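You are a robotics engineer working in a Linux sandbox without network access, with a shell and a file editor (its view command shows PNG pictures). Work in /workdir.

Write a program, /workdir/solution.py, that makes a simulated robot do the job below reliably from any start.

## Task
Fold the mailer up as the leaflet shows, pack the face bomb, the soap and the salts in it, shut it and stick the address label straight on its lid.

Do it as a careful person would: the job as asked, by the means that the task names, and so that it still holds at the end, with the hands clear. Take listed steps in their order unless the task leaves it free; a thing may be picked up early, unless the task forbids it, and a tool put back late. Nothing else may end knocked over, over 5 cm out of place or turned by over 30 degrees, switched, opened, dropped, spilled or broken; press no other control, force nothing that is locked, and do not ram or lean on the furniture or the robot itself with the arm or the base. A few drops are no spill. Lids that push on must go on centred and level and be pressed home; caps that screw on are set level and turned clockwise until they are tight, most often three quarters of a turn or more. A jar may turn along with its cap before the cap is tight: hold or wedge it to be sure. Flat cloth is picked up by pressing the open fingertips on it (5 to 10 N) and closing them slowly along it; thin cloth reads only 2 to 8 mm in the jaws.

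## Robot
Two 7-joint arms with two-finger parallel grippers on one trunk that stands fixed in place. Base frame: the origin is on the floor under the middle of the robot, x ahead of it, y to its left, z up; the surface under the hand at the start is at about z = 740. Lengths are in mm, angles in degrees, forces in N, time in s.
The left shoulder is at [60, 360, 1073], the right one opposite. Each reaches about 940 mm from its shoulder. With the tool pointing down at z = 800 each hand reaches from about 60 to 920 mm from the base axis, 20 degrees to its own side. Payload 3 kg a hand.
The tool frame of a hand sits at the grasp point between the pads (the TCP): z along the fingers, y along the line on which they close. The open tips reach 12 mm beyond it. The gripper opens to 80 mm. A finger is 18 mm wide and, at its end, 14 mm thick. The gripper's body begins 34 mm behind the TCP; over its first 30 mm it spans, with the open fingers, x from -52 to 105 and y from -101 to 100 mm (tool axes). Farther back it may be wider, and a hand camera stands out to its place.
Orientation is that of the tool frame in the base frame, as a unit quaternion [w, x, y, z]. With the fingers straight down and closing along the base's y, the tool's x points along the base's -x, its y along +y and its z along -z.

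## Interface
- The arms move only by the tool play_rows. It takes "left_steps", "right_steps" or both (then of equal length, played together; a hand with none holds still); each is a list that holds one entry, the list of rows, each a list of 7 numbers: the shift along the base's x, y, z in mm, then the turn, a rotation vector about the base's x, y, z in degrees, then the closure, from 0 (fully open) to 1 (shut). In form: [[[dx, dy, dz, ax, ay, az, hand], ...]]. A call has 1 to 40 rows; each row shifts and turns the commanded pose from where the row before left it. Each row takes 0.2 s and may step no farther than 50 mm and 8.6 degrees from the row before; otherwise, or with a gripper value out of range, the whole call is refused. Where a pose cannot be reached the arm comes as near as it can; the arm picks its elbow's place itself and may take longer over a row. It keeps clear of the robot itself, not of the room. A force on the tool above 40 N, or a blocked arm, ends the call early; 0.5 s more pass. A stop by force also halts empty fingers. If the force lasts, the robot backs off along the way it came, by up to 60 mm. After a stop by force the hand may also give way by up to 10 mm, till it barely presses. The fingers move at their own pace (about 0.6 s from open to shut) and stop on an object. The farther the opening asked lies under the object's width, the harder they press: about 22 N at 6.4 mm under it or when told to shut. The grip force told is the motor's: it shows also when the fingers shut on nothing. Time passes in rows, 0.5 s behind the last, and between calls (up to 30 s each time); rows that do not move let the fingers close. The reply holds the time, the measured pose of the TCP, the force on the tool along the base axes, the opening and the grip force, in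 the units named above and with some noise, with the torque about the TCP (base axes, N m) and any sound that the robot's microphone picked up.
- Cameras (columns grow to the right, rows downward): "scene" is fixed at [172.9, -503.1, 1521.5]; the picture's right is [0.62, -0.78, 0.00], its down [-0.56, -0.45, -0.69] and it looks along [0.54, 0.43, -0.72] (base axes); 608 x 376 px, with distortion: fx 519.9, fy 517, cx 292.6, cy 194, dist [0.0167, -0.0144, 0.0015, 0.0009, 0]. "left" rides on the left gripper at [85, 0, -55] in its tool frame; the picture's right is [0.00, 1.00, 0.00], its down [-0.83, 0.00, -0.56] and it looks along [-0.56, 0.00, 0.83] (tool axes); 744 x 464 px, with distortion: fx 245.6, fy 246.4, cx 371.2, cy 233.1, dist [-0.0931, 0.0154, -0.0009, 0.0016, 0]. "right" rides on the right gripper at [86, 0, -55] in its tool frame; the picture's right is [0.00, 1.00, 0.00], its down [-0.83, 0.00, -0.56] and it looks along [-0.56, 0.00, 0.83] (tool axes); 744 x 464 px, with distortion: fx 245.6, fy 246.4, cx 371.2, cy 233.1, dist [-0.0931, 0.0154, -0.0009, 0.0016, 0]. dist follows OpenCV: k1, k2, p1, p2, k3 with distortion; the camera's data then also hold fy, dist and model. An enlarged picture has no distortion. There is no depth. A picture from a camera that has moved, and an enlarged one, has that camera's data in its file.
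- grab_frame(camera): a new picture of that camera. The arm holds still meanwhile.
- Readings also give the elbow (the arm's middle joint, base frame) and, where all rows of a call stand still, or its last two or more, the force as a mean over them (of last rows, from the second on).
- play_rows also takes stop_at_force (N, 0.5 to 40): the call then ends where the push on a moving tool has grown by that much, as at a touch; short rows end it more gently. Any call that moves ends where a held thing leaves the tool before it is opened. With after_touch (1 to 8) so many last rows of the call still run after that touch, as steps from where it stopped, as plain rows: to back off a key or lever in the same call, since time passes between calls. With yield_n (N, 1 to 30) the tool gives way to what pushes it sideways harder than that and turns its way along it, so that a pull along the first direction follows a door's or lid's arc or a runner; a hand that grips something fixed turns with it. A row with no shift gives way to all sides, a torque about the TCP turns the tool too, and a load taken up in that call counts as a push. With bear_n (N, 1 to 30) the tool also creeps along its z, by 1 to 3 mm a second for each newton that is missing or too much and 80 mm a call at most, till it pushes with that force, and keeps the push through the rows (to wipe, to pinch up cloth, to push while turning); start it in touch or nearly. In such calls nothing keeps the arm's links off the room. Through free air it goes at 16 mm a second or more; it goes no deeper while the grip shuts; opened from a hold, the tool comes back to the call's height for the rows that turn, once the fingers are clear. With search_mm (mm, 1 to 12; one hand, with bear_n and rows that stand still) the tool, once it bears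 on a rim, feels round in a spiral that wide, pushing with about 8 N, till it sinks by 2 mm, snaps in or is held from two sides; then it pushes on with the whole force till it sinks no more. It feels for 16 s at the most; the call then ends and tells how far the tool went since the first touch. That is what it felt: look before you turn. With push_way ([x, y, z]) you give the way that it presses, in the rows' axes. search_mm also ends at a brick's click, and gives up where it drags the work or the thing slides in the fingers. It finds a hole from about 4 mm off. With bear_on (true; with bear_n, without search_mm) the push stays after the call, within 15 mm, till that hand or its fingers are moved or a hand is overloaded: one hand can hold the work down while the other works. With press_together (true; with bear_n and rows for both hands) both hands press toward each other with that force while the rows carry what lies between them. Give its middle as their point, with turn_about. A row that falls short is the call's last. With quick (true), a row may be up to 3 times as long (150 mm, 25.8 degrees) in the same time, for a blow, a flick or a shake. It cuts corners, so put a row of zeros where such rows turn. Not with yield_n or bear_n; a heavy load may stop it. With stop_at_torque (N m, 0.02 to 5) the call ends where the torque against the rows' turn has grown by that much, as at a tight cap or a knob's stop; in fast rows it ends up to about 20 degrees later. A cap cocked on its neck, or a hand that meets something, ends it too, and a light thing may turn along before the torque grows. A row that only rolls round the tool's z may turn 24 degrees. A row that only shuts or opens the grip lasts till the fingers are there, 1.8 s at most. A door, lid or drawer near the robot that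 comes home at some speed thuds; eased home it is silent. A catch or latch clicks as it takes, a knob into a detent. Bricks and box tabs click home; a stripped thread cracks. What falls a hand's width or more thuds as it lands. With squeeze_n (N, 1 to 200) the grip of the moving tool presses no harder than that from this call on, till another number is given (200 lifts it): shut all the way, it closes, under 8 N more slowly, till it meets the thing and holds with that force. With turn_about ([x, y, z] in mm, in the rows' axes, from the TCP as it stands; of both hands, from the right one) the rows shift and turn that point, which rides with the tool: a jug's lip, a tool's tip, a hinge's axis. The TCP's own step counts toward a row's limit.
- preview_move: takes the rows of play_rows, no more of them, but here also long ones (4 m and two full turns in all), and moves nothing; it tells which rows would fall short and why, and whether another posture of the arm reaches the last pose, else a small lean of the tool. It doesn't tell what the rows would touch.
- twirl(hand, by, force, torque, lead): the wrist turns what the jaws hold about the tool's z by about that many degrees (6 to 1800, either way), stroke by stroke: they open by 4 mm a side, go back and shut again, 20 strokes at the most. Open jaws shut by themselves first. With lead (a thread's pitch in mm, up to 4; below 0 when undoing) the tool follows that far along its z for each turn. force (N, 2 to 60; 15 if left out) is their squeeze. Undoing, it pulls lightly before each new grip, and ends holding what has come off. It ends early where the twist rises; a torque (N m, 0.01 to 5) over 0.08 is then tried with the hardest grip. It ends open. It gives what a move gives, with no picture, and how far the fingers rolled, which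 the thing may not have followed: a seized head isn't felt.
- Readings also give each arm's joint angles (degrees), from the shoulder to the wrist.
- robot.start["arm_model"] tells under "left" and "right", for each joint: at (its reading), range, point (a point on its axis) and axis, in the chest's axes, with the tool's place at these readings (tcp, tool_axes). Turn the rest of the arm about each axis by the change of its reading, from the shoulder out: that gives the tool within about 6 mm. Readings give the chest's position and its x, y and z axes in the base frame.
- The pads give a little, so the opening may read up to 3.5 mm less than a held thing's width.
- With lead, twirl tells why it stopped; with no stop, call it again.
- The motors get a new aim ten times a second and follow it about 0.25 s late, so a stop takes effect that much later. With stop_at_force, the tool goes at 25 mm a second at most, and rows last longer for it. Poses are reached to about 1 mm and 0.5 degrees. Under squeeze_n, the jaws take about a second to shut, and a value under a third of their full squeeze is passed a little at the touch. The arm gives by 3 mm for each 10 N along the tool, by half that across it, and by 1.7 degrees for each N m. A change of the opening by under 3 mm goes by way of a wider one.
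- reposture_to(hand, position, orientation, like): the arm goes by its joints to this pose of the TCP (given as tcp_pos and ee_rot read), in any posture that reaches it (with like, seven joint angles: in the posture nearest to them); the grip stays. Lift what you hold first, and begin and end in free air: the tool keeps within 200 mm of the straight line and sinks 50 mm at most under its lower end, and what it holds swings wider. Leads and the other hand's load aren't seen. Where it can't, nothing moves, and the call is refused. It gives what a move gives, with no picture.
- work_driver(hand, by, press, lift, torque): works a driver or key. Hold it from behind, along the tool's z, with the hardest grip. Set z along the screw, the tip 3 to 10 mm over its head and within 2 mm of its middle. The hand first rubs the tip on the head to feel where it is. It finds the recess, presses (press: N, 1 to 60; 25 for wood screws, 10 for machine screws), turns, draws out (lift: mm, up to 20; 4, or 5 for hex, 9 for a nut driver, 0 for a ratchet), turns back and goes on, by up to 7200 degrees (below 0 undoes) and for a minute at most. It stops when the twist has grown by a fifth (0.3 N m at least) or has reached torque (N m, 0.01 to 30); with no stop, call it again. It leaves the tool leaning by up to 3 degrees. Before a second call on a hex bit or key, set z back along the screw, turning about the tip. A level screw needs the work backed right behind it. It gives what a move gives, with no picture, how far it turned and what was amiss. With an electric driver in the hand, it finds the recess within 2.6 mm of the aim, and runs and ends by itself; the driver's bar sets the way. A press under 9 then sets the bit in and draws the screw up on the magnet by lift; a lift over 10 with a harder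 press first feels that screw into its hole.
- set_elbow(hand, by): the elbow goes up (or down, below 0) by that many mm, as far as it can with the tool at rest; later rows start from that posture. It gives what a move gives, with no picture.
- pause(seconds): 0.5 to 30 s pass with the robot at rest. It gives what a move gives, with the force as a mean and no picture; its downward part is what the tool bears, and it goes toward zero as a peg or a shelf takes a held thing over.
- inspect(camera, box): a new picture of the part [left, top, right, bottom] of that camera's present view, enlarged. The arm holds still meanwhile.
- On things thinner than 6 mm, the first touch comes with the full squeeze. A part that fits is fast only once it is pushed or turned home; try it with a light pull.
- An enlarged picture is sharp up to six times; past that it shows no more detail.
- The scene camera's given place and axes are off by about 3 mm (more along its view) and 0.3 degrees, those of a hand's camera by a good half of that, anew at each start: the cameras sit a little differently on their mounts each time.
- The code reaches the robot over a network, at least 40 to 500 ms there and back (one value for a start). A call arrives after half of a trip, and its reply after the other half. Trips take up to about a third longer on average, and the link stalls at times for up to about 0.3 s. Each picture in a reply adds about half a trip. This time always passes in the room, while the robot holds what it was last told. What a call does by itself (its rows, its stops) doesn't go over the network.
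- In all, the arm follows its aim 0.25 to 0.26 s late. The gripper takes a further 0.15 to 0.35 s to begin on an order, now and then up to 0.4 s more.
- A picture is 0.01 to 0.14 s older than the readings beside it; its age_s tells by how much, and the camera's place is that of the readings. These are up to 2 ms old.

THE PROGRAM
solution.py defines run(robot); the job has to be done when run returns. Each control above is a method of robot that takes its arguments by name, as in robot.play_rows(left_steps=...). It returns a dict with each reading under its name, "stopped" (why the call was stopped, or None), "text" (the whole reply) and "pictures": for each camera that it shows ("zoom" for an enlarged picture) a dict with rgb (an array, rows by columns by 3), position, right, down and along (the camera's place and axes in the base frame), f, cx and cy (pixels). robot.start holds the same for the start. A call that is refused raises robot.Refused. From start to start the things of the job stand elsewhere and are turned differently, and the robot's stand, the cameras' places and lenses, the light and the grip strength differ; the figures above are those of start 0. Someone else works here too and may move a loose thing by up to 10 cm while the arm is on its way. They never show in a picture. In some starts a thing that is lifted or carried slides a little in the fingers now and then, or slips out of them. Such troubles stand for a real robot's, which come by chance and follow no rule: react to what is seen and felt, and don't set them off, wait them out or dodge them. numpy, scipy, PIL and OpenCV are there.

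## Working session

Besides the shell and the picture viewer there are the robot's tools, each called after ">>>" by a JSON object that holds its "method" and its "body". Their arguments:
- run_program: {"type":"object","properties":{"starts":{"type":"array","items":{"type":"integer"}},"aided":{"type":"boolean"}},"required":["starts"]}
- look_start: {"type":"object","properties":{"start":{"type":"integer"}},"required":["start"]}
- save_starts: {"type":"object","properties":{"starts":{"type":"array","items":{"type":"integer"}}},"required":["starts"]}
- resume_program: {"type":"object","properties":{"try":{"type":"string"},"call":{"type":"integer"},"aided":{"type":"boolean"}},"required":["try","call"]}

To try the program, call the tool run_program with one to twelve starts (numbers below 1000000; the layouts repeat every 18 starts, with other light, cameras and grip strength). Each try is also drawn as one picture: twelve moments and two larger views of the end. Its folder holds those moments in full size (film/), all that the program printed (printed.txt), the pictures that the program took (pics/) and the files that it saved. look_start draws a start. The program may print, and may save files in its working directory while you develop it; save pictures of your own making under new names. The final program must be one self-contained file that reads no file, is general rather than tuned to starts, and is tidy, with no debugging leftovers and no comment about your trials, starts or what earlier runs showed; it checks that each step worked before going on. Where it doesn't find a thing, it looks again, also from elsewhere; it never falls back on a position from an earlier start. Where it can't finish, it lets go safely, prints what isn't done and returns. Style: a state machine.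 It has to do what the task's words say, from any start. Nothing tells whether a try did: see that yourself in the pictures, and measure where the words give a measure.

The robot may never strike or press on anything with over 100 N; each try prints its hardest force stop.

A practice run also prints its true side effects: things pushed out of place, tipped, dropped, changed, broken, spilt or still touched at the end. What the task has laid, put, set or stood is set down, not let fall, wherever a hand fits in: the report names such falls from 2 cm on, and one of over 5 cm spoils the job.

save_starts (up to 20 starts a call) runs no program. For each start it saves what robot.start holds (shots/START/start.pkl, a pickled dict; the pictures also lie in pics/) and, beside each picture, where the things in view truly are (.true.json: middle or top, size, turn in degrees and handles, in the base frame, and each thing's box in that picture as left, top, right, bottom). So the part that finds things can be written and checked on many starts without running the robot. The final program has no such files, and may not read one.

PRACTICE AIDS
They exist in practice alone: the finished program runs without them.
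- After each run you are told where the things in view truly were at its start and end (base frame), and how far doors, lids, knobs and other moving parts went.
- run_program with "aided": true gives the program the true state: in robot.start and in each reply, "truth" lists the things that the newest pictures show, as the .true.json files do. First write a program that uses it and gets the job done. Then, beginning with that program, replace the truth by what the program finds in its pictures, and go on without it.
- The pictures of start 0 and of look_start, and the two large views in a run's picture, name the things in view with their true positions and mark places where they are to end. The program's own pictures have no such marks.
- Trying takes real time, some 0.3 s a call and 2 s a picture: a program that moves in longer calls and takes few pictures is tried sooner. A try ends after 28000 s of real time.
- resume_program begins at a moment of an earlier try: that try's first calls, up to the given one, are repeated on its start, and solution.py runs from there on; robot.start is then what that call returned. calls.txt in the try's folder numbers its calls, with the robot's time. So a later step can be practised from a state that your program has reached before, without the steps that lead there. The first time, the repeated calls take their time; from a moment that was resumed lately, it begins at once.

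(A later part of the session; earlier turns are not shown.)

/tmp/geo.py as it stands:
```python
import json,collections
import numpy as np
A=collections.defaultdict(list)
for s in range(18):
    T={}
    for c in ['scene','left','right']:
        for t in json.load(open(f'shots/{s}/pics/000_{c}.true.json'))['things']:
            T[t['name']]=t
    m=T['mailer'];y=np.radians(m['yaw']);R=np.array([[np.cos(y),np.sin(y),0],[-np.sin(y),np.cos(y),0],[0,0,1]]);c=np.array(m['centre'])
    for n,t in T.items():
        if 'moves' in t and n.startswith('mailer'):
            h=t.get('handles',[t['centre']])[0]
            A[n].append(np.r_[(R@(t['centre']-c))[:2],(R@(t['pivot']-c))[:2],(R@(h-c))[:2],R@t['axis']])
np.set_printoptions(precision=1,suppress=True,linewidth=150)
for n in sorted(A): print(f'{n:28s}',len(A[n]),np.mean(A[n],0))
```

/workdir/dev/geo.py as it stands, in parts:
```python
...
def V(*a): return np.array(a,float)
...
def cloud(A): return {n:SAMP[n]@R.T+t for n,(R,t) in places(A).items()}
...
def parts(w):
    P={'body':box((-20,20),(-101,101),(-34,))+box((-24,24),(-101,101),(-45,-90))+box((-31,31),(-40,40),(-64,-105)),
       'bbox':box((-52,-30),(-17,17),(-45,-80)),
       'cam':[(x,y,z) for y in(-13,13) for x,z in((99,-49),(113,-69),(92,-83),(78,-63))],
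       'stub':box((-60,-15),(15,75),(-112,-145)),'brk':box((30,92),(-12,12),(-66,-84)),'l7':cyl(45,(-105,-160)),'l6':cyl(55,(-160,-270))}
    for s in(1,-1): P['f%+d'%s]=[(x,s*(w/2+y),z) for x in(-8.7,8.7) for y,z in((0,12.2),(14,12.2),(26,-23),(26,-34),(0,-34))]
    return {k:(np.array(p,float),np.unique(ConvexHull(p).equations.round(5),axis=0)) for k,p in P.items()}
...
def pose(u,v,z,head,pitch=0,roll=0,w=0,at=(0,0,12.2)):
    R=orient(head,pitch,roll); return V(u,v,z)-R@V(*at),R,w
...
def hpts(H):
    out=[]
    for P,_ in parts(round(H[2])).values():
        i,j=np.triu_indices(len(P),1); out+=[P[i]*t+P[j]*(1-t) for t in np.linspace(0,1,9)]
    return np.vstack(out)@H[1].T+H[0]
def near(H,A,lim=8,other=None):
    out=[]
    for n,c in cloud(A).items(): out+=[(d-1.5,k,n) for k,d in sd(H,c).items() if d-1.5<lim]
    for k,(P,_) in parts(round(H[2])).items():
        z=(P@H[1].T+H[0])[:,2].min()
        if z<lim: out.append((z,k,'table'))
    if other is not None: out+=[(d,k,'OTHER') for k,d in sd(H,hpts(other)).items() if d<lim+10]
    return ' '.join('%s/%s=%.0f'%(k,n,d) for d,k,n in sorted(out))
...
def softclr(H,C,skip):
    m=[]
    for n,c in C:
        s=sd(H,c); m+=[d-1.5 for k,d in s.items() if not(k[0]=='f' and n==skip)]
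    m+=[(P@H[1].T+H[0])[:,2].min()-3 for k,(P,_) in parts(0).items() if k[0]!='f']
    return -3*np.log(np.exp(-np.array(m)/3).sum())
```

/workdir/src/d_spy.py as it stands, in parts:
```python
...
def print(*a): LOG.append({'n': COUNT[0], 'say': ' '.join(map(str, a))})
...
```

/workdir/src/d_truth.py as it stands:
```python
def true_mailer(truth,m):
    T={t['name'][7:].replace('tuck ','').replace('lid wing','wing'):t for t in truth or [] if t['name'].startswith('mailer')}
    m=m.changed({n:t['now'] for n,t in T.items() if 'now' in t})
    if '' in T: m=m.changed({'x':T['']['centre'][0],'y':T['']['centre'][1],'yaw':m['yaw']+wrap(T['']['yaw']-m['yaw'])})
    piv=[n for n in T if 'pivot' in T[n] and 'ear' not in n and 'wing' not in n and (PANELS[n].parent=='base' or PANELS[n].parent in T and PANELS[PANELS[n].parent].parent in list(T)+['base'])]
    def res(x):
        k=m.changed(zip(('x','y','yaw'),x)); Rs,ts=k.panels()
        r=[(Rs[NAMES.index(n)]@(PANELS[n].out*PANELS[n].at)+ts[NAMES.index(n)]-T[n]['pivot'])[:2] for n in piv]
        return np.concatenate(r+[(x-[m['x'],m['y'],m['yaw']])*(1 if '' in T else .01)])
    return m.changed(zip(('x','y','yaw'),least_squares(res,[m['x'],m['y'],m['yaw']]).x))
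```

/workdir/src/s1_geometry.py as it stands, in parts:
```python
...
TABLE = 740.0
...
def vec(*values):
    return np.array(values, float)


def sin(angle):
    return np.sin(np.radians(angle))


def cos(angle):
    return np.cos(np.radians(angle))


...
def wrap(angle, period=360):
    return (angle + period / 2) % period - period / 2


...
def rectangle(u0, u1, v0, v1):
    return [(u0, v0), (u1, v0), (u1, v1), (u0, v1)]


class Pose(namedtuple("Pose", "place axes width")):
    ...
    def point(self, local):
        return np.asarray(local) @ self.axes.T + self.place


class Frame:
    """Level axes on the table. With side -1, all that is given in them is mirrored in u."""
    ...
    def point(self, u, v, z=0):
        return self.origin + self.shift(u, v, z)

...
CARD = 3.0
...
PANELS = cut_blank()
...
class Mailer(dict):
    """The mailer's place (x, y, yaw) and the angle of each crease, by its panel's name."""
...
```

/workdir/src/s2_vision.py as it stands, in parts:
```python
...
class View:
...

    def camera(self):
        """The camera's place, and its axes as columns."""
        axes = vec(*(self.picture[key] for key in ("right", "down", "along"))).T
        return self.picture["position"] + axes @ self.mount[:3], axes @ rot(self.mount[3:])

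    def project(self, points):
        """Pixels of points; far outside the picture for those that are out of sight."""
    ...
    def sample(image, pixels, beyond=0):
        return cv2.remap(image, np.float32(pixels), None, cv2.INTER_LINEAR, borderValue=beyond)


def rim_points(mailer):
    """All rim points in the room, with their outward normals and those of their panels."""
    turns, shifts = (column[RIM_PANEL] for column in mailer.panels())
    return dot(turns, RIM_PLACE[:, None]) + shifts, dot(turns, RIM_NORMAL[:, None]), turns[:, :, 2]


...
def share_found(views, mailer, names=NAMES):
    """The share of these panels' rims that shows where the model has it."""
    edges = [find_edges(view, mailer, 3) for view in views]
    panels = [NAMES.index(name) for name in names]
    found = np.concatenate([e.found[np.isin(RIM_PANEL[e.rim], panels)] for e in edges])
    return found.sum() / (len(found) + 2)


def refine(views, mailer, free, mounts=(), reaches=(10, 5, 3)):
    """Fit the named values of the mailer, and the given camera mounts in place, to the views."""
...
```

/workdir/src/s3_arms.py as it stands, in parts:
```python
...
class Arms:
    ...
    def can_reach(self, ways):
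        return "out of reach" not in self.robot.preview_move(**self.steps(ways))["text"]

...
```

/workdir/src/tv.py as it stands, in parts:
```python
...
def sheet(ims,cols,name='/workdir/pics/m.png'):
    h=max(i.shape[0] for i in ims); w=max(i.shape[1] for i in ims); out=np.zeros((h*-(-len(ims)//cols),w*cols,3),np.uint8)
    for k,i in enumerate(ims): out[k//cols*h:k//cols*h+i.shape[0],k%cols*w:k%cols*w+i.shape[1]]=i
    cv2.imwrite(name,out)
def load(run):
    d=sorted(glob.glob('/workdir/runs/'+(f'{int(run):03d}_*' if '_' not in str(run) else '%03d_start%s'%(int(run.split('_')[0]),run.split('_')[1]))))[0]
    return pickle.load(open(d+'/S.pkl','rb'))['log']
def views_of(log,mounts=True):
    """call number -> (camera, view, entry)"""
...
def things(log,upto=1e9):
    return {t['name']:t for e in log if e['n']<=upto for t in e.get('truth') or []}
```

```bash
cd /workdir/src; python3 - <<'E'
s=open('s2_vision.py').read()
s=s.replace('''    def camera(self):''','''    def tint(self, hue, saturation):
        """From 0 to 1, how far each pixel has this colour; with no hue, how dark it is."""
        if hue is None:
            return np.clip(2.8 - 3.3 * self.light / np.percentile(self.light, 88), 0, 1)
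        hsv = cv2.cvtColor(self.rgb, cv2.COLOR_RGB2HSV)
        fits = (np.abs(wrap(hsv[..., 0] - hue)) < 24) & (hsv[..., 2] > 45)
        return np.clip(2 * hsv[..., 1] / saturation - 0.5, 0, 1) * fits

    def camera(self):''')
s=s.replace('''def rim_points(mailer):''','''# How a thing looks from above: the outlines and holes of its colour at some height, within a
# window (half its width and length), and the turn after which it looks the same.
Looks = namedtuple("Looks", "colour height window period outlines holes")


def disc(radius):
    return [(radius * cos(a), radius * sin(a)) for a in range(0, 360, 10)]


BLANK = Looks((336, 0.23), CARD, (245, 290), 360, [panel.outline for panel in PANELS.values()], [])
LABEL_OUTLINE, FEEDER_OUTLINE = rectangle(-30, 30, -40, 40), rectangle(-60, 60, -17, 101)
FEEDER = Looks((None, 0), 75, (100, 135), 360, [FEEDER_OUTLINE], [LABEL_OUTLINE])
LABEL = FEEDER._replace(window=(50, 60))
GOODS = {"face bomb": Looks((46, 0.5), 10, (34, 34), 1, [disc(23)], []),
         "soap": Looks((260, 0.27), 22, (32, 32), 1, [disc(22)], [disc(15)]),
         "salts": Looks((142, 0.25), 25, (30, 40), 180, [rectangle(-20, 20, -30, 30)], [])}


def locate(views, looks, near, reach, step, yaws):
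    """The best match of a thing within `reach` of a place: its score, 1 at most, and its frame."""
    half = int((reach + np.hypot(*looks.window)) / step)
    ticks = np.arange(-half, half + 1) * step
    points = np.stack([*np.meshgrid(ticks + near[0], ticks + near[1], TABLE + looks.height)], -1)[:, :, 0]
    total, weight = 0, 1e-3
    for view in views:
        pixels = view.project(points)
        seen = 1 - view.sample(view.hidden, pixels, 1)
        total, weight = total + seen * view.sample(view.tint(*looks.colour), pixels), weight + seen
    plan = np.float32(total / weight)

    corner = np.int32(vec(*looks.window) / step)
    model = np.zeros(8 * corner[::-1] + 4, np.float32)
    for value, outlines in ((1, looks.outlines), (0, looks.holes)):
        for outline in outlines:
            cv2.fillPoly(model, [np.int32((vec(*outline) / step + corner) * 4 + 2)], value)
    model = cv2.resize(model, None, fx=0.25, fy=0.25, interpolation=cv2.INTER_AREA)

    def match(yaw):
        turned = cv2.warpAffine(plan, cv2.getRotationMatrix2D((half, half), float(yaw), 1), plan.shape)
        misfit, _, spot, _ = cv2.minMaxLoc(cv2.matchTemplate(turned, model, cv2.TM_SQDIFF))
        x, y, _ = Frame(*near[:2], yaw).point(*(spot + corner - half) * step)
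        return 1 - misfit / (model ** 2).sum(), Frame(x, y, yaw)

    return max(map(match, yaws), key=lambda found: found[0])


def find(views, looks, near=(620, 0), reach=600):
    """Roughly where a thing lies, or None."""
    step = max(looks.window) ** 0.5 / 3
    score, frame = locate(views, looks, near, reach, step, np.arange(0, looks.period, 6))
    return frame if score > 0.25 else None


def pinpoint(views, looks, rough):
    """Exactly where a thing lies that was found before, or None."""
    turns = np.arange(-12, 13) if looks.period > 1 else [0]
    score, frame = locate(views, looks, rough.origin, 20, 0.5, rough.yaw + vec(*turns))
    return frame if score > 0.25 else None


def rim_points(mailer):''',1)
open('s2_vision.py','w').write(s)
s=open('s3_arms.py').read()
s=s.replace('"out of reach" not in self.robot.preview','"fall short" not in self.robot.preview'); open('s3_arms.py','w').write(s)
E
cat > t3.py <<'E'
from tv import *
for s in range(18,27):
    log=load('64_%d'%s); V={n:v[1]() for n,v in views_of(log).items()}; T=things(log); out=[]
    for n,name,lk,lk2 in[(6,k,g,g) for k,g in GOODS.items()]+[(0,'mailer',BLANK,None),(7,'address label',FEEDER,LABEL)]:
        t=T[name]; t0=time.time(); sc,f=locate([V[2],V[3]],lk,(620,0),600,max(lk.window)**.5/3,np.arange(0,lk.period,6)); t1=time.time()-t0
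        err=lambda f:'%.0f,%.0f,%.0f'%(*(f.origin-t['centre'])[:2],wrap(f.yaw-t['yaw'],lk.period))
        o='%.2f %s'%(sc,err(f))
        if n: sc,f=locate([V[n]],lk2,f.origin,20,.5,f.yaw+(np.arange(-12,13) if lk.period>1 else vec(0))); o+=' > %.2f %s'%(sc,err(f))
        else: k=refine([V[2],V[3]],Mailer(x=f.origin[0],y=f.origin[1],yaw=f.yaw),['x','y','yaw']); o+=' > %.2f %s'%(share_found([V[2],V[3]],k),err(k.frame()))
        out.append(o+(' %.1fs'%t1 if s==18 else ''))
    print(s,' | '.join(out))
E
python3 t3.py
```

```text
18 0.81 -4,1,0 > 0.75 -4,2,0 0.1s | 0.23 -1,2,0 > 0.34 -1,2,0 0.1s | 0.81 -4,1,2 > 0.84 -2,4,-2 0.2s | 0.91 -0,-1,1 > 0.98 -1,2,0 0.2s | 0.62 -3,8,5 > 0.77 2,3,-3 0.2s
19 0.86 -1,-1,0 > 0.81 -2,1,0 | 0.31 -3,-0,0 > 0.59 -3,1,0 | 0.65 -3,-2,0 > 0.78 -5,-2,3 | 0.91 2,-3,-1 > 0.96 -1,-1,-0 | 0.76 -2,3,1 > 0.79 -3,2,-11
20 0.83 1,3,0 > 0.80 1,1,0 | 0.07 26,30,0 > 0.36 2,1,0 | 0.68 -2,14,-83 > 0.10 -1,-13,-88 | 0.89 5,2,-1 > 0.92 2,1,1 | 0.55 120,585,141 > 0.47 123,547,149
21 0.86 -1,-1,0 > 0.81 -1,-2,0 | 0.23 -4,-2,0 > 0.81 -2,-0,0 | 0.87 -3,-2,-1 > 0.98 -1,1,0 | 0.88 -2,-1,3 > 0.92 -1,3,0 | 0.46 -14,139,-51 > 0.14 16,101,-63
22 0.84 -3,-1,0 > 0.72 -1,-0,0 | 0.12 1,1,0 > 0.34 2,-0,0 | 0.73 -1,-0,4 > 0.87 -1,0,-1 | 0.91 1,3,-3 > 0.98 -1,-1,-0 | 0.49 -19,143,-99 > 0.47 -9,116,-98
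23 0.87 -3,-4,0 > 0.79 -2,-2,0 | 0.40 0,-1,0 > 0.60 -0,-2,0 | 0.85 -4,-2,1 > 0.90 -1,-1,0 | 0.98 -2,-1,0 > 0.98 -1,-1,-0 | 0.52 -18,138,-75 > 0.47 16,110,-87
24 0.91 -1,-1,0 > 0.75 -3,-1,0 | 0.50 -2,2,0 > 0.61 -2,-1,0 | 0.83 -2,-1,-1 > 0.91 -2,0,0 | 0.94 -5,3,-3 > 0.98 -1,-0,-0 | 0.50 218,1149,-145 > 0.00 250,1097,-157
25 0.85 0,-2,0 > 0.80 1,-2,0 | 0.57 -1,-0,0 > 0.72 -0,-1,0 | 0.89 -0,-3,-1 > 0.93 2,-1,0 | 0.93 2,-1,1 > 0.98 -1,-1,-0 | 0.49 -247,58,-28 > 0.16 -208,105,-29
26 0.82 1,-2,0 > 0.75 2,-2,0 | 0.21 -0,-1,0 > 0.69 1,-1,0 | 0.75 -1,-2,-3 > 0.98 1,-1,0 | 0.88 0,2,-3 > 0.97 -1,-1,-0 | 0.57 -5,2,3 > 0.90 2,-1,0
```

```bash
cd /workdir/src; cat > t2.py <<'E'
from tv import *
ims=[]
for s,n,lk in((19,7,FEEDER),(21,3,FEEDER),(25,3,FEEDER),(22,6,GOODS['soap'])):
    v=views_of(load('64_%d'%s))[n][1](); k=.65
    ims+=[cv2.resize(v.picture['rgb'][...,::-1],None,fx=k,fy=k),cv2.resize(np.uint8(v.tint(*lk.colour)[...,None]*[255,255,255]),None,fx=k,fy=k)]
sheet(ims,4)
E
python3 t2.py
```

```text
(no output)
```

View /workdir/pics/m.png

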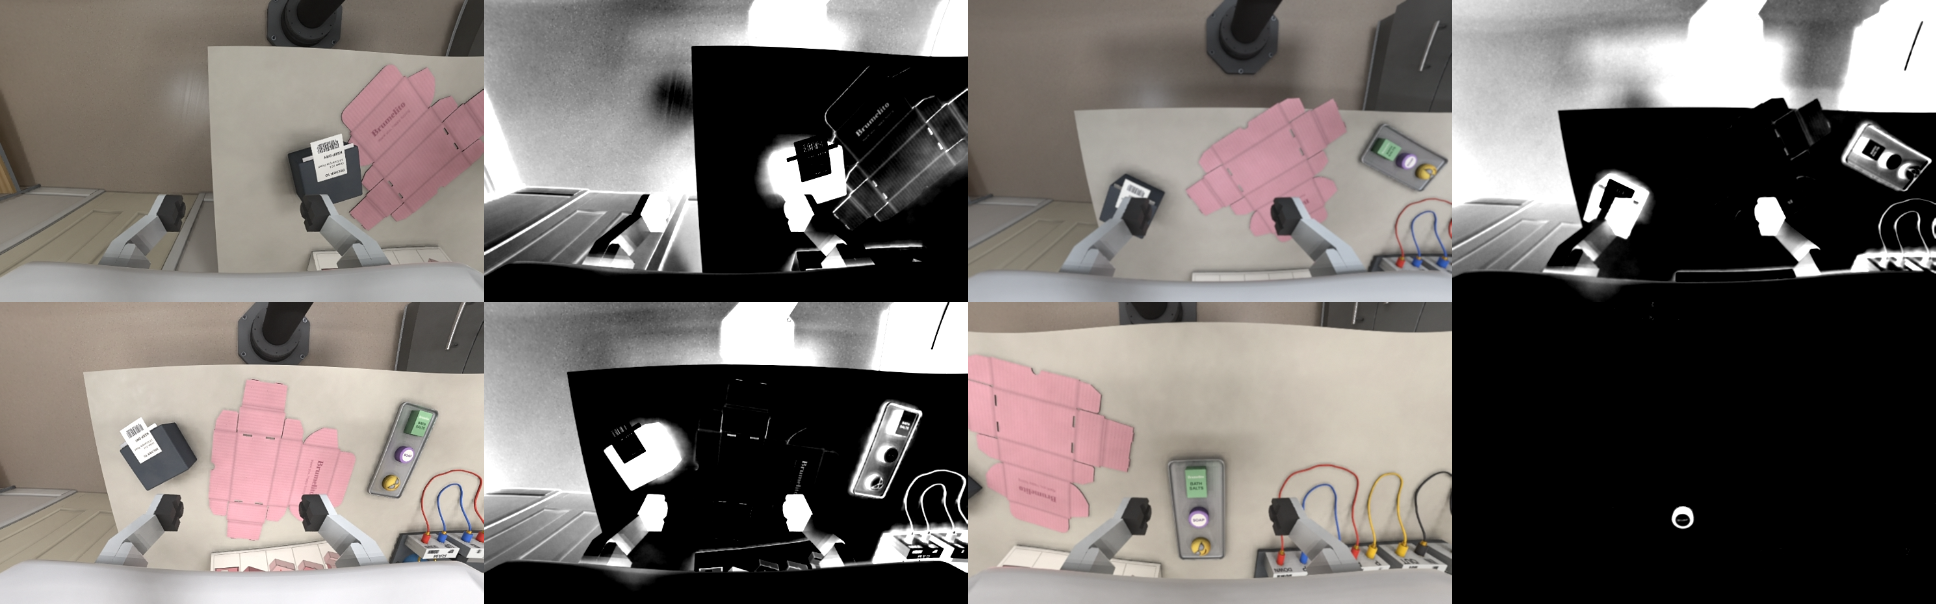

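```bash
cd /workdir/src; python3 - <<'E'
s=open('s2_vision.py').read()
a=s.index('    def tint('); b=s.index('    def camera(')
s=s[:a]+'''    def tint(self, hue, saturation, lightest=9.0):
        """From 0 to 1, how far each pixel has a colour. `lightest` is a share of the table's light."""
        hsv = cv2.cvtColor(self.rgb, cv2.COLOR_RGB2HSV)
        fits = (np.abs(wrap(hsv[..., 0] - hue)) < 24) & (hsv[..., 2] > 35)
        dark = 0.5 + 4 * (lightest - self.light / np.percentile(self.light, 88))
        return np.float32(np.clip(np.minimum(2.5 * hsv[..., 1] / saturation - 0.75, dark), 0, 1) * fits)

'''+s[b:]
a=s.index('# How a thing looks'); b=s.index('def rim_points')
s=s[:a]+'''# How a thing looks from above at some height, within a window (half its width and length). Each
# patch is an outline and how much of the colour it has. After `period` it looks the same again.
Looks = namedtuple("Looks", "colour height window period patches")


def disc(radius):
    return [(radius * cos(a), radius * sin(a)) for a in range(0, 360, 10)]


BLANK = Looks((336, 0.23), CARD, (245, 290), 360, [(panel.outline, 1) for panel in PANELS.values()])
LABEL_OUTLINE, FEEDER_OUTLINE = rectangle(-30, 30, -40, 40), rectangle(-60, 60, -17, 101)
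FEEDER = Looks((216, 0.15, 0.65), 75, (80, 120), 360, [(FEEDER_OUTLINE, 1), (LABEL_OUTLINE, 0)])
GOODS = {"face bomb": Looks((46, 0.5), 10, (34, 34), 1, [(disc(23), 1)]),
         "soap": Looks((260, 0.27), 22, (32, 32), 1, [(disc(22), 1), (disc(16), 0.5)]),
         "salts": Looks((142, 0.25), 25, (30, 40), 180, [(rectangle(-20, 20, -30, 30), 1)])}


def locate(view, looks, near, reach, step, yaws):
    """The best match of a thing within `reach` of a place: its score, 1 at most, and its frame."""
    half = int((reach + np.hypot(*looks.window)) / step)
    ticks = np.arange(-half, half + 1) * step
    points = np.stack(np.meshgrid(ticks + near[0], ticks + near[1], TABLE + looks.height), -1)[:, :, 0]
    plan = view.sample(view.tint(*looks.colour) * (1 - view.hidden), view.project(points))

    corner = np.int32(vec(*looks.window) / step)
    model = np.zeros(8 * corner[::-1] + 4, np.float32)
    for outline, value in looks.patches:
        cv2.fillPoly(model, [np.int32((vec(*outline) / step + corner) * 4 + 2)], value)
    model = cv2.resize(model, None, fx=0.25, fy=0.25, interpolation=cv2.INTER_AREA)

    def match(yaw):
        turned = cv2.warpAffine(plan, cv2.getRotationMatrix2D((half, half), float(yaw), 1), plan.shape)
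        misfit, _, spot, _ = cv2.minMaxLoc(cv2.matchTemplate(turned, model, cv2.TM_SQDIFF))
        x, y, _ = Frame(*near[:2], yaw).point(*(spot + corner - half) * step)
        return 1 - misfit / (model ** 2).sum(), Frame(x, y, yaw)

    return max(map(match, yaws), key=lambda found: found[0])


def find(views, looks):
    """Roughly where a thing lies in the robot's reach, or None."""
    step, yaws = max(looks.window) ** 0.5 / 3, np.arange(0, looks.period, 6)
    score, frame = max((locate(view, looks, (620, 0), 600, step, yaws) for view in views),
                       key=lambda found: found[0])
    return frame if score > 0.25 else None


def pinpoint(view, looks, rough):
    """Exactly where a thing lies that is seen from straight above, or None."""
    turns = np.arange(-14, 15) if looks.period > 1 else vec(0)
    score, frame = locate(view, looks, rough.origin, 20, 0.6, rough.yaw + turns)
    return frame if score > 0.25 else None


'''+s[b:]
open('s2_vision.py','w').write(s)
E
cat > t3.py <<'E'
from tv import *
for s in range(18,27):
    log=load('64_%d'%s); V={n:v[1]() for n,v in views_of(log).items()}; T=things(log); out=[]
    for n,name,lk in[(6,k,g) for k,g in GOODS.items()]+[(0,'mailer',BLANK),(7,'address label',FEEDER)]:
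        t=T[name]; res=[locate(V[i],lk,(620,0),600,max(lk.window)**.5/3,np.arange(0,lk.period,6)) for i in(2,3,6,7)]; sc,f=max(res,key=lambda r:r[0])
        bad=max([r[0] for r in res if np.linalg.norm((r[1].origin-t['centre'])[:2])>30]+[0])
        err=lambda f:'%.0f,%.0f,%.0f'%(*(f.origin-t['centre'])[:2],wrap(f.yaw-t['yaw'],lk.period))
        o='%.2f/%.2f %s'%(sc,bad,err(f))
        if n: sc,f=locate(V[n],lk,f.origin,20,.6,f.yaw+(np.arange(-12,13) if lk.period>1 else vec(0))); o+=' > %.2f %s'%(sc,err(f))
        out.append(o)
    print(s,' | '.join(out))
E
python3 t3.py
```

```text
18 0.77/0.00 -4,1,0 > 0.75 -4,3,0 | 0.36/0.00 -14,-17,0 > 0.29 -1,2,0 | 0.87/0.00 -4,1,2 > 0.84 -2,4,-1 | 0.96/0.00 -0,-1,1 | 0.91/0.73 -1,3,-1 > 0.89 -1,1,0
19 0.82/0.00 -3,-1,0 > 0.81 -3,1,0 | 0.52/0.30 -3,2,0 > 0.52 -3,1,0 | 0.79/0.00 -5,-1,0 > 0.77 -5,-2,2 | 0.94/0.00 -3,1,-1 | 0.91/0.54 -1,0,1 > 0.54 -6,-3,-3
20 0.82/0.00 1,1,0 > 0.80 1,1,0 | 0.35/0.00 -8,-7,0 > 0.33 2,1,0 | 0.79/0.00 -3,16,-41 > 0.09 -4,-4,-40 | 0.93/0.00 -1,8,-1 | 0.92/0.75 2,2,3 > 0.92 2,4,0
21 0.82/0.00 -1,-1,0 > 0.81 -2,-2,0 | 0.71/0.00 -2,0,0 > 0.71 -2,-1,0 | 0.97/0.00 -2,2,-1 > 0.98 -1,1,0 | 0.95/0.00 -3,6,-3 | 0.91/0.72 1,2,-3 > 0.90 -1,1,0
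22 0.77/0.00 -3,-3,0 > 0.72 -1,-0,0 | 0.39/0.31 -16,-20,0 > 0.30 2,-0,0 | 0.86/0.58 -1,-0,4 > 0.86 -1,1,-1 | 0.92/0.00 3,8,-3 | 0.90/0.72 -1,-3,3 > 0.89 -3,-1,0
23 0.80/0.00 -1,-2,0 > 0.79 -2,-2,0 | 0.53/0.00 0,-3,0 > 0.54 -0,-3,0 | 0.94/0.85 -4,-2,1 > 0.89 -1,-1,0 | 0.97/0.00 -2,-1,0 | 0.88/0.72 -4,0,-3 > 0.88 -3,-0,0
24 0.84/0.00 -1,-1,0 > 0.75 -3,-1,0 | 0.65/0.42 -2,-0,0 > 0.54 -2,-1,0 | 0.90/0.77 -2,-1,-1 > 0.90 -2,1,0 | 0.95/0.00 1,3,-3 | 0.63/0.59 -9,7,-1 > 0.60 -10,5,2
25 0.82/0.00 0,-2,0 > 0.80 1,-2,0 | 0.64/0.34 -1,-0,0 > 0.65 0,-1,0 | 0.94/0.00 2,-2,-1 > 0.92 2,-0,0 | 0.91/0.00 -3,0,1 | 0.91/0.59 1,-3,2 > 0.91 -1,-1,0
26 0.81/0.00 1,-2,0 > 0.76 2,-2,0 | 0.61/0.01 2,-1,0 > 0.61 1,-1,0 | 0.97/0.00 1,-1,-3 > 0.98 1,-1,0 | 0.94/0.00 0,2,-3 | 0.87/0.12 0,-1,-3 > 0.84 -0,-2,-1
```

```bash
cd /workdir/src; cat > t4.py <<'E'
from tv import *
for s in range(18,27):
    log=load('64_%d'%s); V={n:v[1]() for n,v in views_of(log).items()}; T=things(log); out=[]
    for name,lk in[('salts',GOODS['salts']),('address label',FEEDER)]:
        t=T[name]; res=[locate(V[i],lk,(620,0),600,max(lk.window)**.5/3,np.arange(0,lk.period,6)) for i in(2,3,6,7)]
        out.append(' '.join('%.2f(%.0f,%.0f)'%(sc,*(f.origin-t['centre'])[:2]) for sc,f in res))
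    print(s,' | '.join(out))
E
python3 t4.py
```

```text
18 0.87(-4,1) 0.69(-18,-9) 0.85(-2,3) 0.63(1,6) | 0.72(-360,506) 0.73(-357,247) 0.34(115,1058) 0.91(-1,3)
19 0.00(-702,-1005) 0.65(-3,-2) 0.79(-5,-1) 0.00(-702,-1005) | 0.74(-5,2) 0.91(-1,0) 0.54(-32,97) 0.57(-8,-3)
20 0.70(-5,13) 0.79(-3,16) 0.09(-4,-11) 0.61(3,17) | 0.71(-326,550) 0.75(-328,295) 0.54(-114,1004) 0.92(2,2)
21 0.96(-3,-2) 0.75(-7,-19) 0.97(-2,2) 0.00(-552,-878) | 0.69(-358,507) 0.72(-358,253) 0.44(-271,602) 0.91(1,2)
22 0.79(1,-2) 0.62(-21,-14) 0.86(-1,-0) 0.58(-5,-43) | 0.73(-0,2) 0.72(-385,244) 0.22(8,713) 0.90(-1,-3)
23 0.94(-4,-2) 0.71(-15,-13) 0.89(-2,-1) 0.85(1,-34) | 0.72(-401,537) 0.72(-397,284) 0.49(-185,985) 0.88(-4,0)
24 0.89(-2,-1) 0.71(-15,-9) 0.90(-2,-1) 0.77(-3,-31) | 0.59(-13,52) 0.62(0,2) 0.43(233,1133) 0.63(-9,7)
25 0.94(2,-2) 0.70(-0,-1) 0.93(2,1) 0.00(-480,-866) | 0.59(-229,538) 0.77(-1,0) 0.34(247,1034) 0.91(1,-3)
26 0.88(-2,-5) 0.65(8,-27) 0.97(1,-1) 0.00(-536,-929) | 0.61(-3,6) 0.87(0,-1) 0.12(-87,569) 0.86(0,-1)
```

```bash
cd /workdir; for r in 028 030 035 037; do echo $r; cut -c1-170 runs/${r}_*/out.txt | grep -v '^   >' | head -34; done
```

```text
028
[7] hold L(-10,15,6)(1.0,3.8,22.6)w70/0 M(-0,1,1)0/0 
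[10] in3.8 L(-10,13,6)(1.1,4.3,22.7)w70/0 R(31,-122,0)(-0.7,-6.8,1.0) M(0,-1,1)0/0 
[11] z26 L(-10,14,6)(1.6,4.8,21.7)w70/0 R(31,-116,19)(0.9,-9.8,-1.7) M(0,0,1)1/0 F=22
[12] a44 L(-11,15,6)(1.7,7.4,21.2)w70/0 R(31,-107,31)(-1.1,-9.0,1.8) M(-0,2,1)1/0 F=35
[13] a125 L(-10,15,6)(1.3,7.1,22.0)w70/0 R(32,-36,39)(-2.2,-2.1,2.5) M(1,2,1)2/0 F=119
[14] over L(-10,15,6)(1.0,7.4,20.9)w70/0 R(32,-22,26)(0.0,-7.2,10.2) M(1,2,1)2/0 F=144 feL=-18 feR=-18
[15] held L(-10,15,6)(1.1,7.2,21.1)w70/0 R(32,-21,25)(-1.8,-5.4,7.3) M(1,2,1)2/0 F=145 feL=-25 feR=-25
[16] free L(-11,15,6)(1.6,5.8,22.3)w70/0 R(32,-111,110)(0.2,-0.3,0.1) M(1,2,1)2/0 F=87 feL=-11 feR=-11
   STOP 17 stopped in row 3 (left hand): the force on the tool passed its limit at 40 N (the readings are from 
[17] ABORT L(-10,15,7)(-0.4,0.2,1.0)w70/0 R(32,-110,110)(-0.2,-0.5,0.0) M(-0,1,1)2/0 F=87 feL=-11 feR=-11
030
[25] hold L(1,-6,4)(0.8,-3.2,17.9)w70/0 M(1,1,1)0/0 F=87 feL=-11 feR=-11
[27] in2.1 L(0,-7,4)(0.8,-3.1,18.0)w70/0 R(49,277,3)(-0.1,4.0,0.1) M(0,0,1)0/0 F=87 feL=-11 feR=-11
[28] z26 L(0,-8,4)(0.4,-4.0,18.6)w70/0 R(50,275,24)(-0.8,7.0,0.7) M(0,-1,1)-1/0 B=4 F=87 feL=-11 lid=4 feR=-11
[29] a30 L(0,-8,4)(0.5,-3.8,17.4)w70/0 R(49,249,104)(-0.2,4.2,0.9) M(0,-1,1)-1/0 B=16 F=87 feL=-11 lid=14 feR=-11 flap=5
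[30] a70 L(0,-8,4)(-0.0,-2.9,17.2)w70/0 R(50,138,199)(-1.1,1.9,2.7) M(-1,-1,1)0/0 B=45 F=87 feL=-11 lid=30 feR=-11 flap=5
[31] free L(0,-7,4)(0.5,-3.8,17.9)w70/0 R(120,239,222)(0.2,-0.4,-0.3) M(0,-1,1)-1/0 B=16 F=87 feL=-11 lid=10 feR=-11
[37] hold L(-174,1,6)(1.1,0.2,27.0)w66/1 M(2,-1,2)0/0 B=15 F=87 feL=-11 lid=10 feR=-11
[38]  L(-176,1,6)(1.1,0.2,27.0)w66/1 R(119,239,222)(0.4,0.1,0.2) M(0,0,2)0/0 B=15 F=87 feL=-11 lid=10 feR=-11
[40] a90 L(-176,1,6)(-0.2,0.3,26.8)w66/0 R(20,63,202)(1.0,0.6,0.5) M(-1,-2,3)-1/1 B=68 F=86 feL=-11 lid=28 flap=4
[41] a120 L(-176,1,6)(0.6,-2.5,29.1)w66/0 R(-1,-43,167)(1.2,0.7,1.2) M(-1,-2,2)-1/0 B=102 F=86 feL=-11 lid=25 flap=3
[42] slid L(-176,1,6)(-0.4,-2.0,28.0)w66/0 R(1,17,75)(-0.2,0.8,2.7) M(-1,-2,2)-1/0 B=112 F=86 feL=-11 lid=19
[44] over L(-176,1,6)(-0.5,-2.0,27.9)w66/0 R(-0,-11,51)(2.5,2.0,5.3) M(-1,-2,1)-1/0 B=138 F=86 beL=-4 feL=-11 lid=19
[45] held L(-176,1,6)(-0.6,-2.1,27.8)w66/0 R(-0,-12,50)(1.3,1.5,3.3) M(-1,-2,2)-1/0 B=139 F=86 beL=-7 feL=-11 lid=19
[46] ABORT L(-176,1,6)(-0.4,-2.1,27.8)w66/0 R(1,75,84)(-0.2,-0.2,-0.5) M(-1,-2,2)-1/0 B=83 feL=-11 lid=13
035
[53]  L(-55,-56,39)(2.2,0.4,6.0)w3/41 R(138,99,36)(0.3,-0.3,-0.4) M(0,-1,2)0/0 F=86 feL=-11
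[55]  R(138,37,37)(0.1,0.7,0.3) M(0,-1,3)-1/1 F=88 feL=-11 beR=40 feR=-11
[57]  R(109,17,38)(1.1,0.0,0.4) M(-1,1,2)0/0 B=81 F=86 feL=-11 beR=90 feR=-11
[59]  R(69,37,38)(0.5,-0.1,-0.2) M(-1,1,2)0/0 B=72 F=86 feL=-11 lid=11 beR=153 feR=-11
[60] held R(69,37,38)(0.3,-0.4,0.3) M(-1,-0,2)0/0 B=70 F=86 feL=-11 lid=11 beR=152 feR=-11
[61] free R(135,-32,81)(-0.3,0.1,-0.2) M(0,0,2)0/0 F=86 feL=-11 beR=90 feR=-11
[63] held R(74,-31,24)(0.3,0.6,0.1) M(0,-1,2)-1/0 B=70 F=87 feL=-11 beR=90 feR=156
[65] free R(134,-27,86)(0.8,-1.1,-0.3) M(0,0,2)0/0 B=70 F=86 feL=-11 beR=90 feR=92
[66] stood R(95,11,47)(0.2,-0.4,0.9) M(0,0,1)0/0 B=90 F=86 feL=-11 lid=11 beR=91 feR=92
[69]  L(-55,-56,39)(0.5,-1.0,6.7)w3/41 R(150,-27,102)(0.2,0.2,-0.4) M(0,0,2)0/0 B=82 F=86 feL=-11 beR=90 feR=92
[72] in2.1 L(-56,-56,39)(-2.1,-0.6,6.5)w3/41 R(228,-4,1)(4.3,0.4,2.0) M(-1,-0,2)0/0 B=82 F=87 feL=-11 lid=11 beR=90 feR=92
[73] z26 L(-55,-56,39)(0.8,-0.9,7.5)w3/41 R(223,-5,21)(-0.3,-1.2,-0.3) M(0,0,2)0/0 B=81 F=86 feL=-11 lid=11 beR=90 feR=92
[74]  L(-55,-56,39)(0.8,-0.9,7.5)w3/41 R(223,-5,21)(-0.3,-1.2,-0.3) M(0,0,2)0/0 B=81 F=86 feL=-11 lid=11 beR=90 feR=92
[75] a38 L(-55,-56,39)(0.1,0.5,5.2)w3/41 R(192,-7,64)(-0.5,-0.4,0.6) M(0,0,2)0/0 B=81 F=86 feL=-11 beR=90 feR=92
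[76] a60 L(-55,-56,39)(1.7,-0.1,6.0)w3/41 R(165,-6,87)(0.0,-0.6,-0.2) M(0,0,2)0/0 B=81 F=86 feL=-11 beR=90 feR=92
[78] open L(-55,-56,39)(1.1,-0.3,6.1)w3/41 R(164,-6,87)(0.0,0.1,-0.1)w60/0 M(0,0,2)0/0 F=86 feL=-11 beR=90 feR=92
[79] a90 L(-55,-56,39)(1.7,0.3,7.2)w3/41 R(138,-7,95)(0.4,0.5,0.0)w60/0 M(0,0,2)0/0 F=87 feL=-11 beR=90 feR=92
[81] p70 L(-55,-56,39)(0.1,0.9,4.9)w3/41 R(94,-7,79)(0.2,0.4,0.1)w60/0 M(0,0,2)0/0 B=81 F=86 feL=-11 lid=11 beR=90 feR=92
[82] p115 L(-55,-56,39)(1.2,-1.2,5.9)w3/41 R(94,-7,46)(-0.0,0.1,0.0)w60/0 M(0,0,2)0/0 B=81 F=86 feL=-11 lid=11 beR=90 feR=92
[84] p140 L(-55,-56,39)(2.3,-0.6,5.6)w3/41 R(94,-6,22)(-0.1,0.5,-0.2)w60/0 M(0,0,2)0/0 B=81 F=86 feL=-11 lid=11 beR=90 feR=92
[85] w44 L(-55,-56,39)(0.9,-0.4,6.2)w3/41 R(95,-6,22)(-0.0,0.2,-0.1)w44/0 M(0,0,2)0/0 B=81 F=86 feL=-11 lid=11 beR=90 feR=92
[86] w30 L(-55,-56,39)(0.7,-0.4,6.1)w3/41 R(96,-6,22)(0.2,-0.1,0.1)w30/0 M(0,0,2)0/0 B=81 F=86 feL=-11 lid=11 beR=90 feR=92
[87] w20 L(-55,-56,39)(0.7,-0.6,6.1)w3/41 R(95,-6,22)(0.1,-0.1,-0.2)w21/0 M(0,0,2)0/0 B=81 F=86 feL=-11 lid=11 beR=90 feR=92
[88] w14 L(-55,-56,39)(0.9,-0.3,6.3)w3/41 R(95,-6,22)(-0.1,-0.0,-0.1)w15/0 M(0,0,2)0/0 B=81 F=86 feL=-11 lid=11 beR=90 feR=92
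[89] w8 L(-55,-56,39)(1.1,-0.2,6.3)w3/41 R(95,-6,22)(0.2,-0.1,0.1)w9/0 M(0,0,2)0/0 B=81 F=86 feL=-11 lid=11 beR=90 feR=92
[90] w0 L(-55,-56,39)(1.0,-0.3,6.2)w3/41 R(95,-6,22)(-0.3,-0.1,-0.0)w2/41 M(0,0,2)0/0 B=81 F=86 feL=-11 lid=11 beR=90 feR=90
[92] open L(-55,-56,39)(0.9,-0.3,6.2)w3/40 R(95,-6,22)(-0.2,0.1,-0.0)w39/0 M(0,0,2)0/0 B=81 F=86 feL=-11 lid=11 beR=90 feR=90
[94] free L(-55,-56,39)(1.7,-1.0,6.7)w3/41 R(96,-16,101)(0.2,-0.2,1.2)w39/0 M(0,0,2)0/0 B=81 F=86 feL=-11 lid=11 beR=90 feR=90
037
[88] w R(95,-6,22)(0.6,0.5,0.2)w9/17 M(-0,2,2)0/0 B=82 F=86 feL=-11 lid=11 beR=90 feR=90 iR=112 oR=90 tR=68
[89] z19 R(94,-6,19)(1.1,-0.2,1.3)w9/2 M(-0,2,2)0/0 B=82 F=86 feL=-11 beR=90 feR=90 iR=111 oR=90 tR=68
[90] z16 R(94,-6,18)(1.8,-1.2,4.0)w10/2 M(-0,2,1)0/0 B=82 F=86 feL=-11 beR=90 feR=90 iR=111 oR=90 tR=69
[91] z13 R(94,-6,18)(2.4,-2.7,9.2)w10/3 M(-0,2,1)0/0 B=82 F=86 feL=-11 beR=90 feR=90 iR=110 oR=90 tR=70
[92] z10 R(94,-6,17)(4.0,-5.1,15.8)w10/4 M(-1,2,1)0/0 B=82 F=86 feL=-11 beR=90 feR=90 iR=107 oR=90 tR=72
[93] z8 R(94,-5,17)(4.9,-6.7,20.5)w10/5 M(-1,2,1)0/0 B=83 F=86 feL=-11 beR=90 feR=90 iR=102 oR=90 tR=77
[95] wait R(94,-5,17)(4.6,-5.9,19.3)w10/5 M(-1,2,1)0/0 B=83 F=86 feL=-11 lid=11 beR=90 feR=90 iR=99 oR=90 tR=80
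[96] up R(94,-6,21)(2.1,-0.1,-2.1)w10/2 M(-1,2,3)0/1 B=83 F=87 feL=-11 lid=11 beR=90 feR=90 iR=100 oR=90 tR=79
[97] open R(95,-5,22)(-0.1,0.2,-0.0)w40/0 M(-0,1,2)-1/1 B=83 F=87 feL=-11 lid=11 beR=89 feR=90 iR=100 oR=90 tR=79
[99] free L(-54,-55,38)(1.9,-0.6,7.1)w3/41 R(95,-18,99)(0.8,0.3,-0.1)w40/0 M(1,1,2)-1/1 B=83 F=87 feL=-11 lid=11 beR=89 feR=90 iR=100 oR=90 tR=79
```

```bash
cd /workdir/dev; cat > e7.py <<'E'
from geo import *
from scipy.optimize import minimize
def A(e): return dict(front=87,back=86,lid=13,feR=-11,feL=-11,beR=e,beL=-11)
OLD=[(138,100,36,-42,34,28),(141,74,36,-50,35,29),(141,56,36,-62,31,31),(138,38,36,-75,25,32),(131,24,36,-85,23,31),(123,18,37,-97,28,14),(109,19,38,-97,31,8),(95,20,38,-97,31,8),(79,27,37,-98,29,9),(68,40,36,-100,26,9)]
for p,e in zip(OLD,(-11,-8,15,40,60,75,90,110,135,153)): print(e,near(pose(*p),A(e),16))
print('stroke 1')
for e,h,w in((-11,-5,60),(10,-10,60),(30,-20,60),(50,-30,60),(70,-35,60),(70,-50,40),(80,-40,60),(90,-80,40),(110,-90,40),(130,-95,40),(150,-100,40)):
  for ro in(0,15):
    r=40; u,v=95+r*np.cos(np.radians(e))+1.5*np.sin(np.radians(e)),56-r*np.sin(np.radians(e))+1.5*np.cos(np.radians(e))
    H=pose(u,v,33,h,31,ro,w,(-8.7 if e>-h+5 else 0,-w/2,12.2)); P=hpts(H); lo=P[P[:,2]<82]
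    print(e,h,ro,near(H,A(e),16),'| umax %.0f'%lo[:,0].max(),'zmin>225 %.0f'%(P[P[:,0]>225,2].min() if P[:,0].max()>225 else 999))
E
python3 e7.py
```

```text
-11 body/wingR=-8 f+1/beR=9
-8 f+1/beR=-7 f-1/beR=3 body/wingR=5
15 f+1/beR=-6 f-1/beR=3 body/wingR=11 f-1/outR=14 body/table=15
40 f+1/beR=-4 f-1/beR=5 bbox/wingR=11 body/table=15 f-1/outR=15 f-1/topR=15
60 f+1/beR=-1 bbox/wingR=4 f-1/beR=7 f-1/outR=15
75 f+1/beR=-2 bbox/wingR=9 f-1/beR=10
90 f+1/beR=-4 bbox/wingR=10 f-1/beR=10 bbox/lid=13
110 f+1/beR=-4 f-1/beR=7 bbox/lid=9 bbox/wingR=9
135 f+1/beR=-4 bbox/lid=2 f-1/beR=2 bbox/wingR=3 stub/flap=11 f+1/back=14 f-1/back=14 brk/front=14 brk/feR=15
153 bbox/lid=-10 bbox/wingR=-9 f+1/beR=-8 stub/flap=-5 f-1/beR=-3 body/lid=2 f+1/back=4 f-1/back=5 cam/front=8 stub/lid=10 brk/front=11 l7/lid=11 l7/wingR=11 f+1/lid=12 l7/flap=13 f-1/lid=14 body/wingR=15 stub/wingR=16
stroke 1
-11 -5 0 bbox/wingR=-6 f-1/beR=-3 body/wingR=6 | umax 271 zmin>225 34
-11 -5 15 bbox/wingR=-12 f-1/beR=-2 body/wingR=8 | umax 275 zmin>225 36
10 -10 0 f-1/beR=-1 bbox/wingR=5 body/wingR=8 | umax 268 zmin>225 34
10 -10 15 bbox/wingR=-10 f-1/beR=-0 body/wingR=9 | umax 273 zmin>225 36
30 -20 0 f-1/beR=-0 f+1/feR=7 body/feR=13 f-1/outR=15 f+1/outR=15 f-1/topR=15 | umax 262 zmin>225 30
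30 -20 15 f-1/beR=-0 bbox/wingR=2 f-1/outR=12 f-1/topR=14 | umax 270 zmin>225 32
50 -30 0 f+1/feR=-5 f+1/front=-1 f-1/beR=0 body/feR=5 body/front=13 f+1/outR=15 f-1/outR=15 f+1/base=15 | umax 240 zmin>225 32
50 -30 15 f-1/beR=0 f+1/feR=4 bbox/wingR=10 f+1/front=12 f-1/outR=12 body/wingR=16 | umax 251 zmin>225 32
70 -35 0 f+1/front=-10 f+1/feR=-5 f-1/beR=1 body/feR=1 body/front=6 body/wingR=15 f-1/outR=15 f+1/base=15 f+1/outR=15 | umax 220 zmin>225 163
70 -35 15 f+1/feR=-4 f+1/front=-3 f-1/beR=1 f-1/outR=12 body/wingR=12 body/feR=15 bbox/wingR=16 | umax 233 zmin>225 38
70 -50 0 body/front=-3 body/feR=-1 f-1/beR=0 f+1/front=2 f+1/feR=10 f+1/base=15 f-1/outR=15 f+1/outR=15 | umax 215 zmin>225 209
70 -50 15 f-1/beR=0 f+1/front=7 f+1/feR=10 body/feR=11 bbox/wingR=11 f-1/outR=12 body/front=14 | umax 231 zmin>225 69
80 -40 0 f+1/front=-10 body/feR=-0 f-1/beR=1 body/front=1 f+1/feR=4 f+1/base=15 body/wingR=15 f-1/outR=15 | umax 204 zmin>225 199
80 -40 15 f+1/front=-5 f-1/beR=1 f+1/feR=4 body/feR=11 f-1/outR=12 body/wingR=13 | umax 219 zmin>225 147
90 -80 0 body/front=-0 f-1/beR=0 body/feR=13 f+1/base=15 f-1/outR=15 f-1/base=15 | umax 188 zmin>225 999
90 -80 15 f-1/beR=0 body/front=12 f-1/outR=12 bbox/wingR=15 f-1/base=15 body/feR=15 | umax 210 zmin>225 248
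110 -90 0 f-1/beR=0 body/front=14 f-1/outR=15 f-1/base=15 f+1/base=15 body/feR=15 brk/front=15 | umax 164 zmin>225 999
110 -90 15 f-1/beR=0 f-1/outR=12 f-1/base=12 brk/feR=13 body/front=14 brk/front=14 body/feR=15 | umax 186 zmin>225 999
130 -95 0 f-1/beR=0 brk/front=10 bbox/lid=10 f-1/base=15 f+1/base=15 bbox/wingR=16 | umax 150 zmin>225 999
130 -95 15 f-1/beR=0 brk/front=10 f-1/base=12 bbox/wingR=13 bbox/lid=13 body/front=14 body/feR=16 | umax 168 zmin>225 999
150 -100 0 f-1/beR=0 bbox/lid=0 brk/front=3 stub/flap=6 stub/lid=6 f+1/back=7 cam/front=9 body/lid=10 f-1/back=13 f-1/base=15 f+1/base=15 | umax 138 zmin>225 999
150 -100 15 f-1/beR=0 bbox/lid=4 brk/front=6 bbox/wingR=10 f-1/base=12 f+1/back=13 f-1/back=14 cam/front=15 stub/flap=16 | umax 154 zmin>225 999
```

```bash
cd /workdir/dev; cat > e7.py <<'E'
from geo import *
from scipy.optimize import minimize
def A(e): return dict(front=87,back=86,lid=13,feR=-11,feL=-11,beR=e,beL=-11)
def mk(e,x):
    h,p,ro,w,z=x; r=40; u,v=95+r*np.cos(np.radians(e))+1.5*np.sin(np.radians(e)),56-r*np.sin(np.radians(e))+1.5*np.cos(np.radians(e))
    return pose(u,v,z,h,p,ro,round(w),(-8.7,-round(w)/2,12.2))
x=V(-15,31,-8,55,33); keep=('front','back','lid','flap','feR','beR','wingR','outR','base')
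for e in(-25,-11,10,30,50,70,90,110,130,150):
    C=[(n,c[::2]) for n,c in cloud(A(e)).items() if n in keep]; x0=x.copy(); x0[0]-=9
    def cost(x):
        H=mk(e,x); P=parts(0)['cam'][0]@H[1].T+H[0]
        return -min(softclr(H,C,'beR'),14)+.002*((x-x0)**2).sum()+max(0,x[4]-35)+max(0,x[1]-33)+max(0,x[3]-76)+max(0,30-x[3])+(.5*max(0,40-P[:,2].min()) if P[:,0].max()>225 else 0)
    x=minimize(cost,x0,method='Powell',options=dict(xtol=.5,ftol=.01,maxfev=250)).x.round(); H=mk(e,x); P=hpts(H); lo=P[P[:,2]<82]
    print(e,x,near(H,A(e),14),'| umax',lo[lo[:,0].argmax()].round())
E
time python3 e7.py
```

```text
-25 [ 48.  20. -17.  75.  35.] f-1/beR=-2 f+1/inR=1 f+1/table=5 | umax [285.   3.  78.]
-11 [ 59.  20. -17.  75.  35.] f-1/beR=-1 f+1/inR=1 f+1/table=5 | umax [299.  25.  78.]
10 [55. 27. -3. 66. 35.] f-1/beR=-0 body/wingR=11 | umax [282.  20.  80.]
30 [ 2. 28.  2. 64. 35.] f-1/beR=0 body/wingR=7 | umax [278.   0.  51.]
50 [-10.  28.   5.  57.  35.] f-1/beR=1 body/wingR=3 f+1/feR=10 | umax [264.  -7.  50.]
70 [-40.  27.   9.  35.  35.] f-1/beR=0 f+1/feR=10 bbox/wingR=10 body/wingR=11 body/feR=12 f+1/front=12 | umax [227. -68.  52.]
90 [-86.  28.   9.  35.  35.] f-1/beR=0 | umax [196. -36.  80.]
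110 [-91.  28.   1.  35.  35.] f-1/beR=0 | umax [167.   5.  81.]
130 [-90.  30.  -0.  41.  35.] f-1/beR=1 bbox/lid=12 | umax [151. -24.  61.]
150 [-89.  32.   0.  41.  35.] f-1/beR=1 bbox/lid=6 brk/front=7 | umax [143. -31.  80.]
real	0m7.601s
user	0m7.647s
sys	0m0.079s
```

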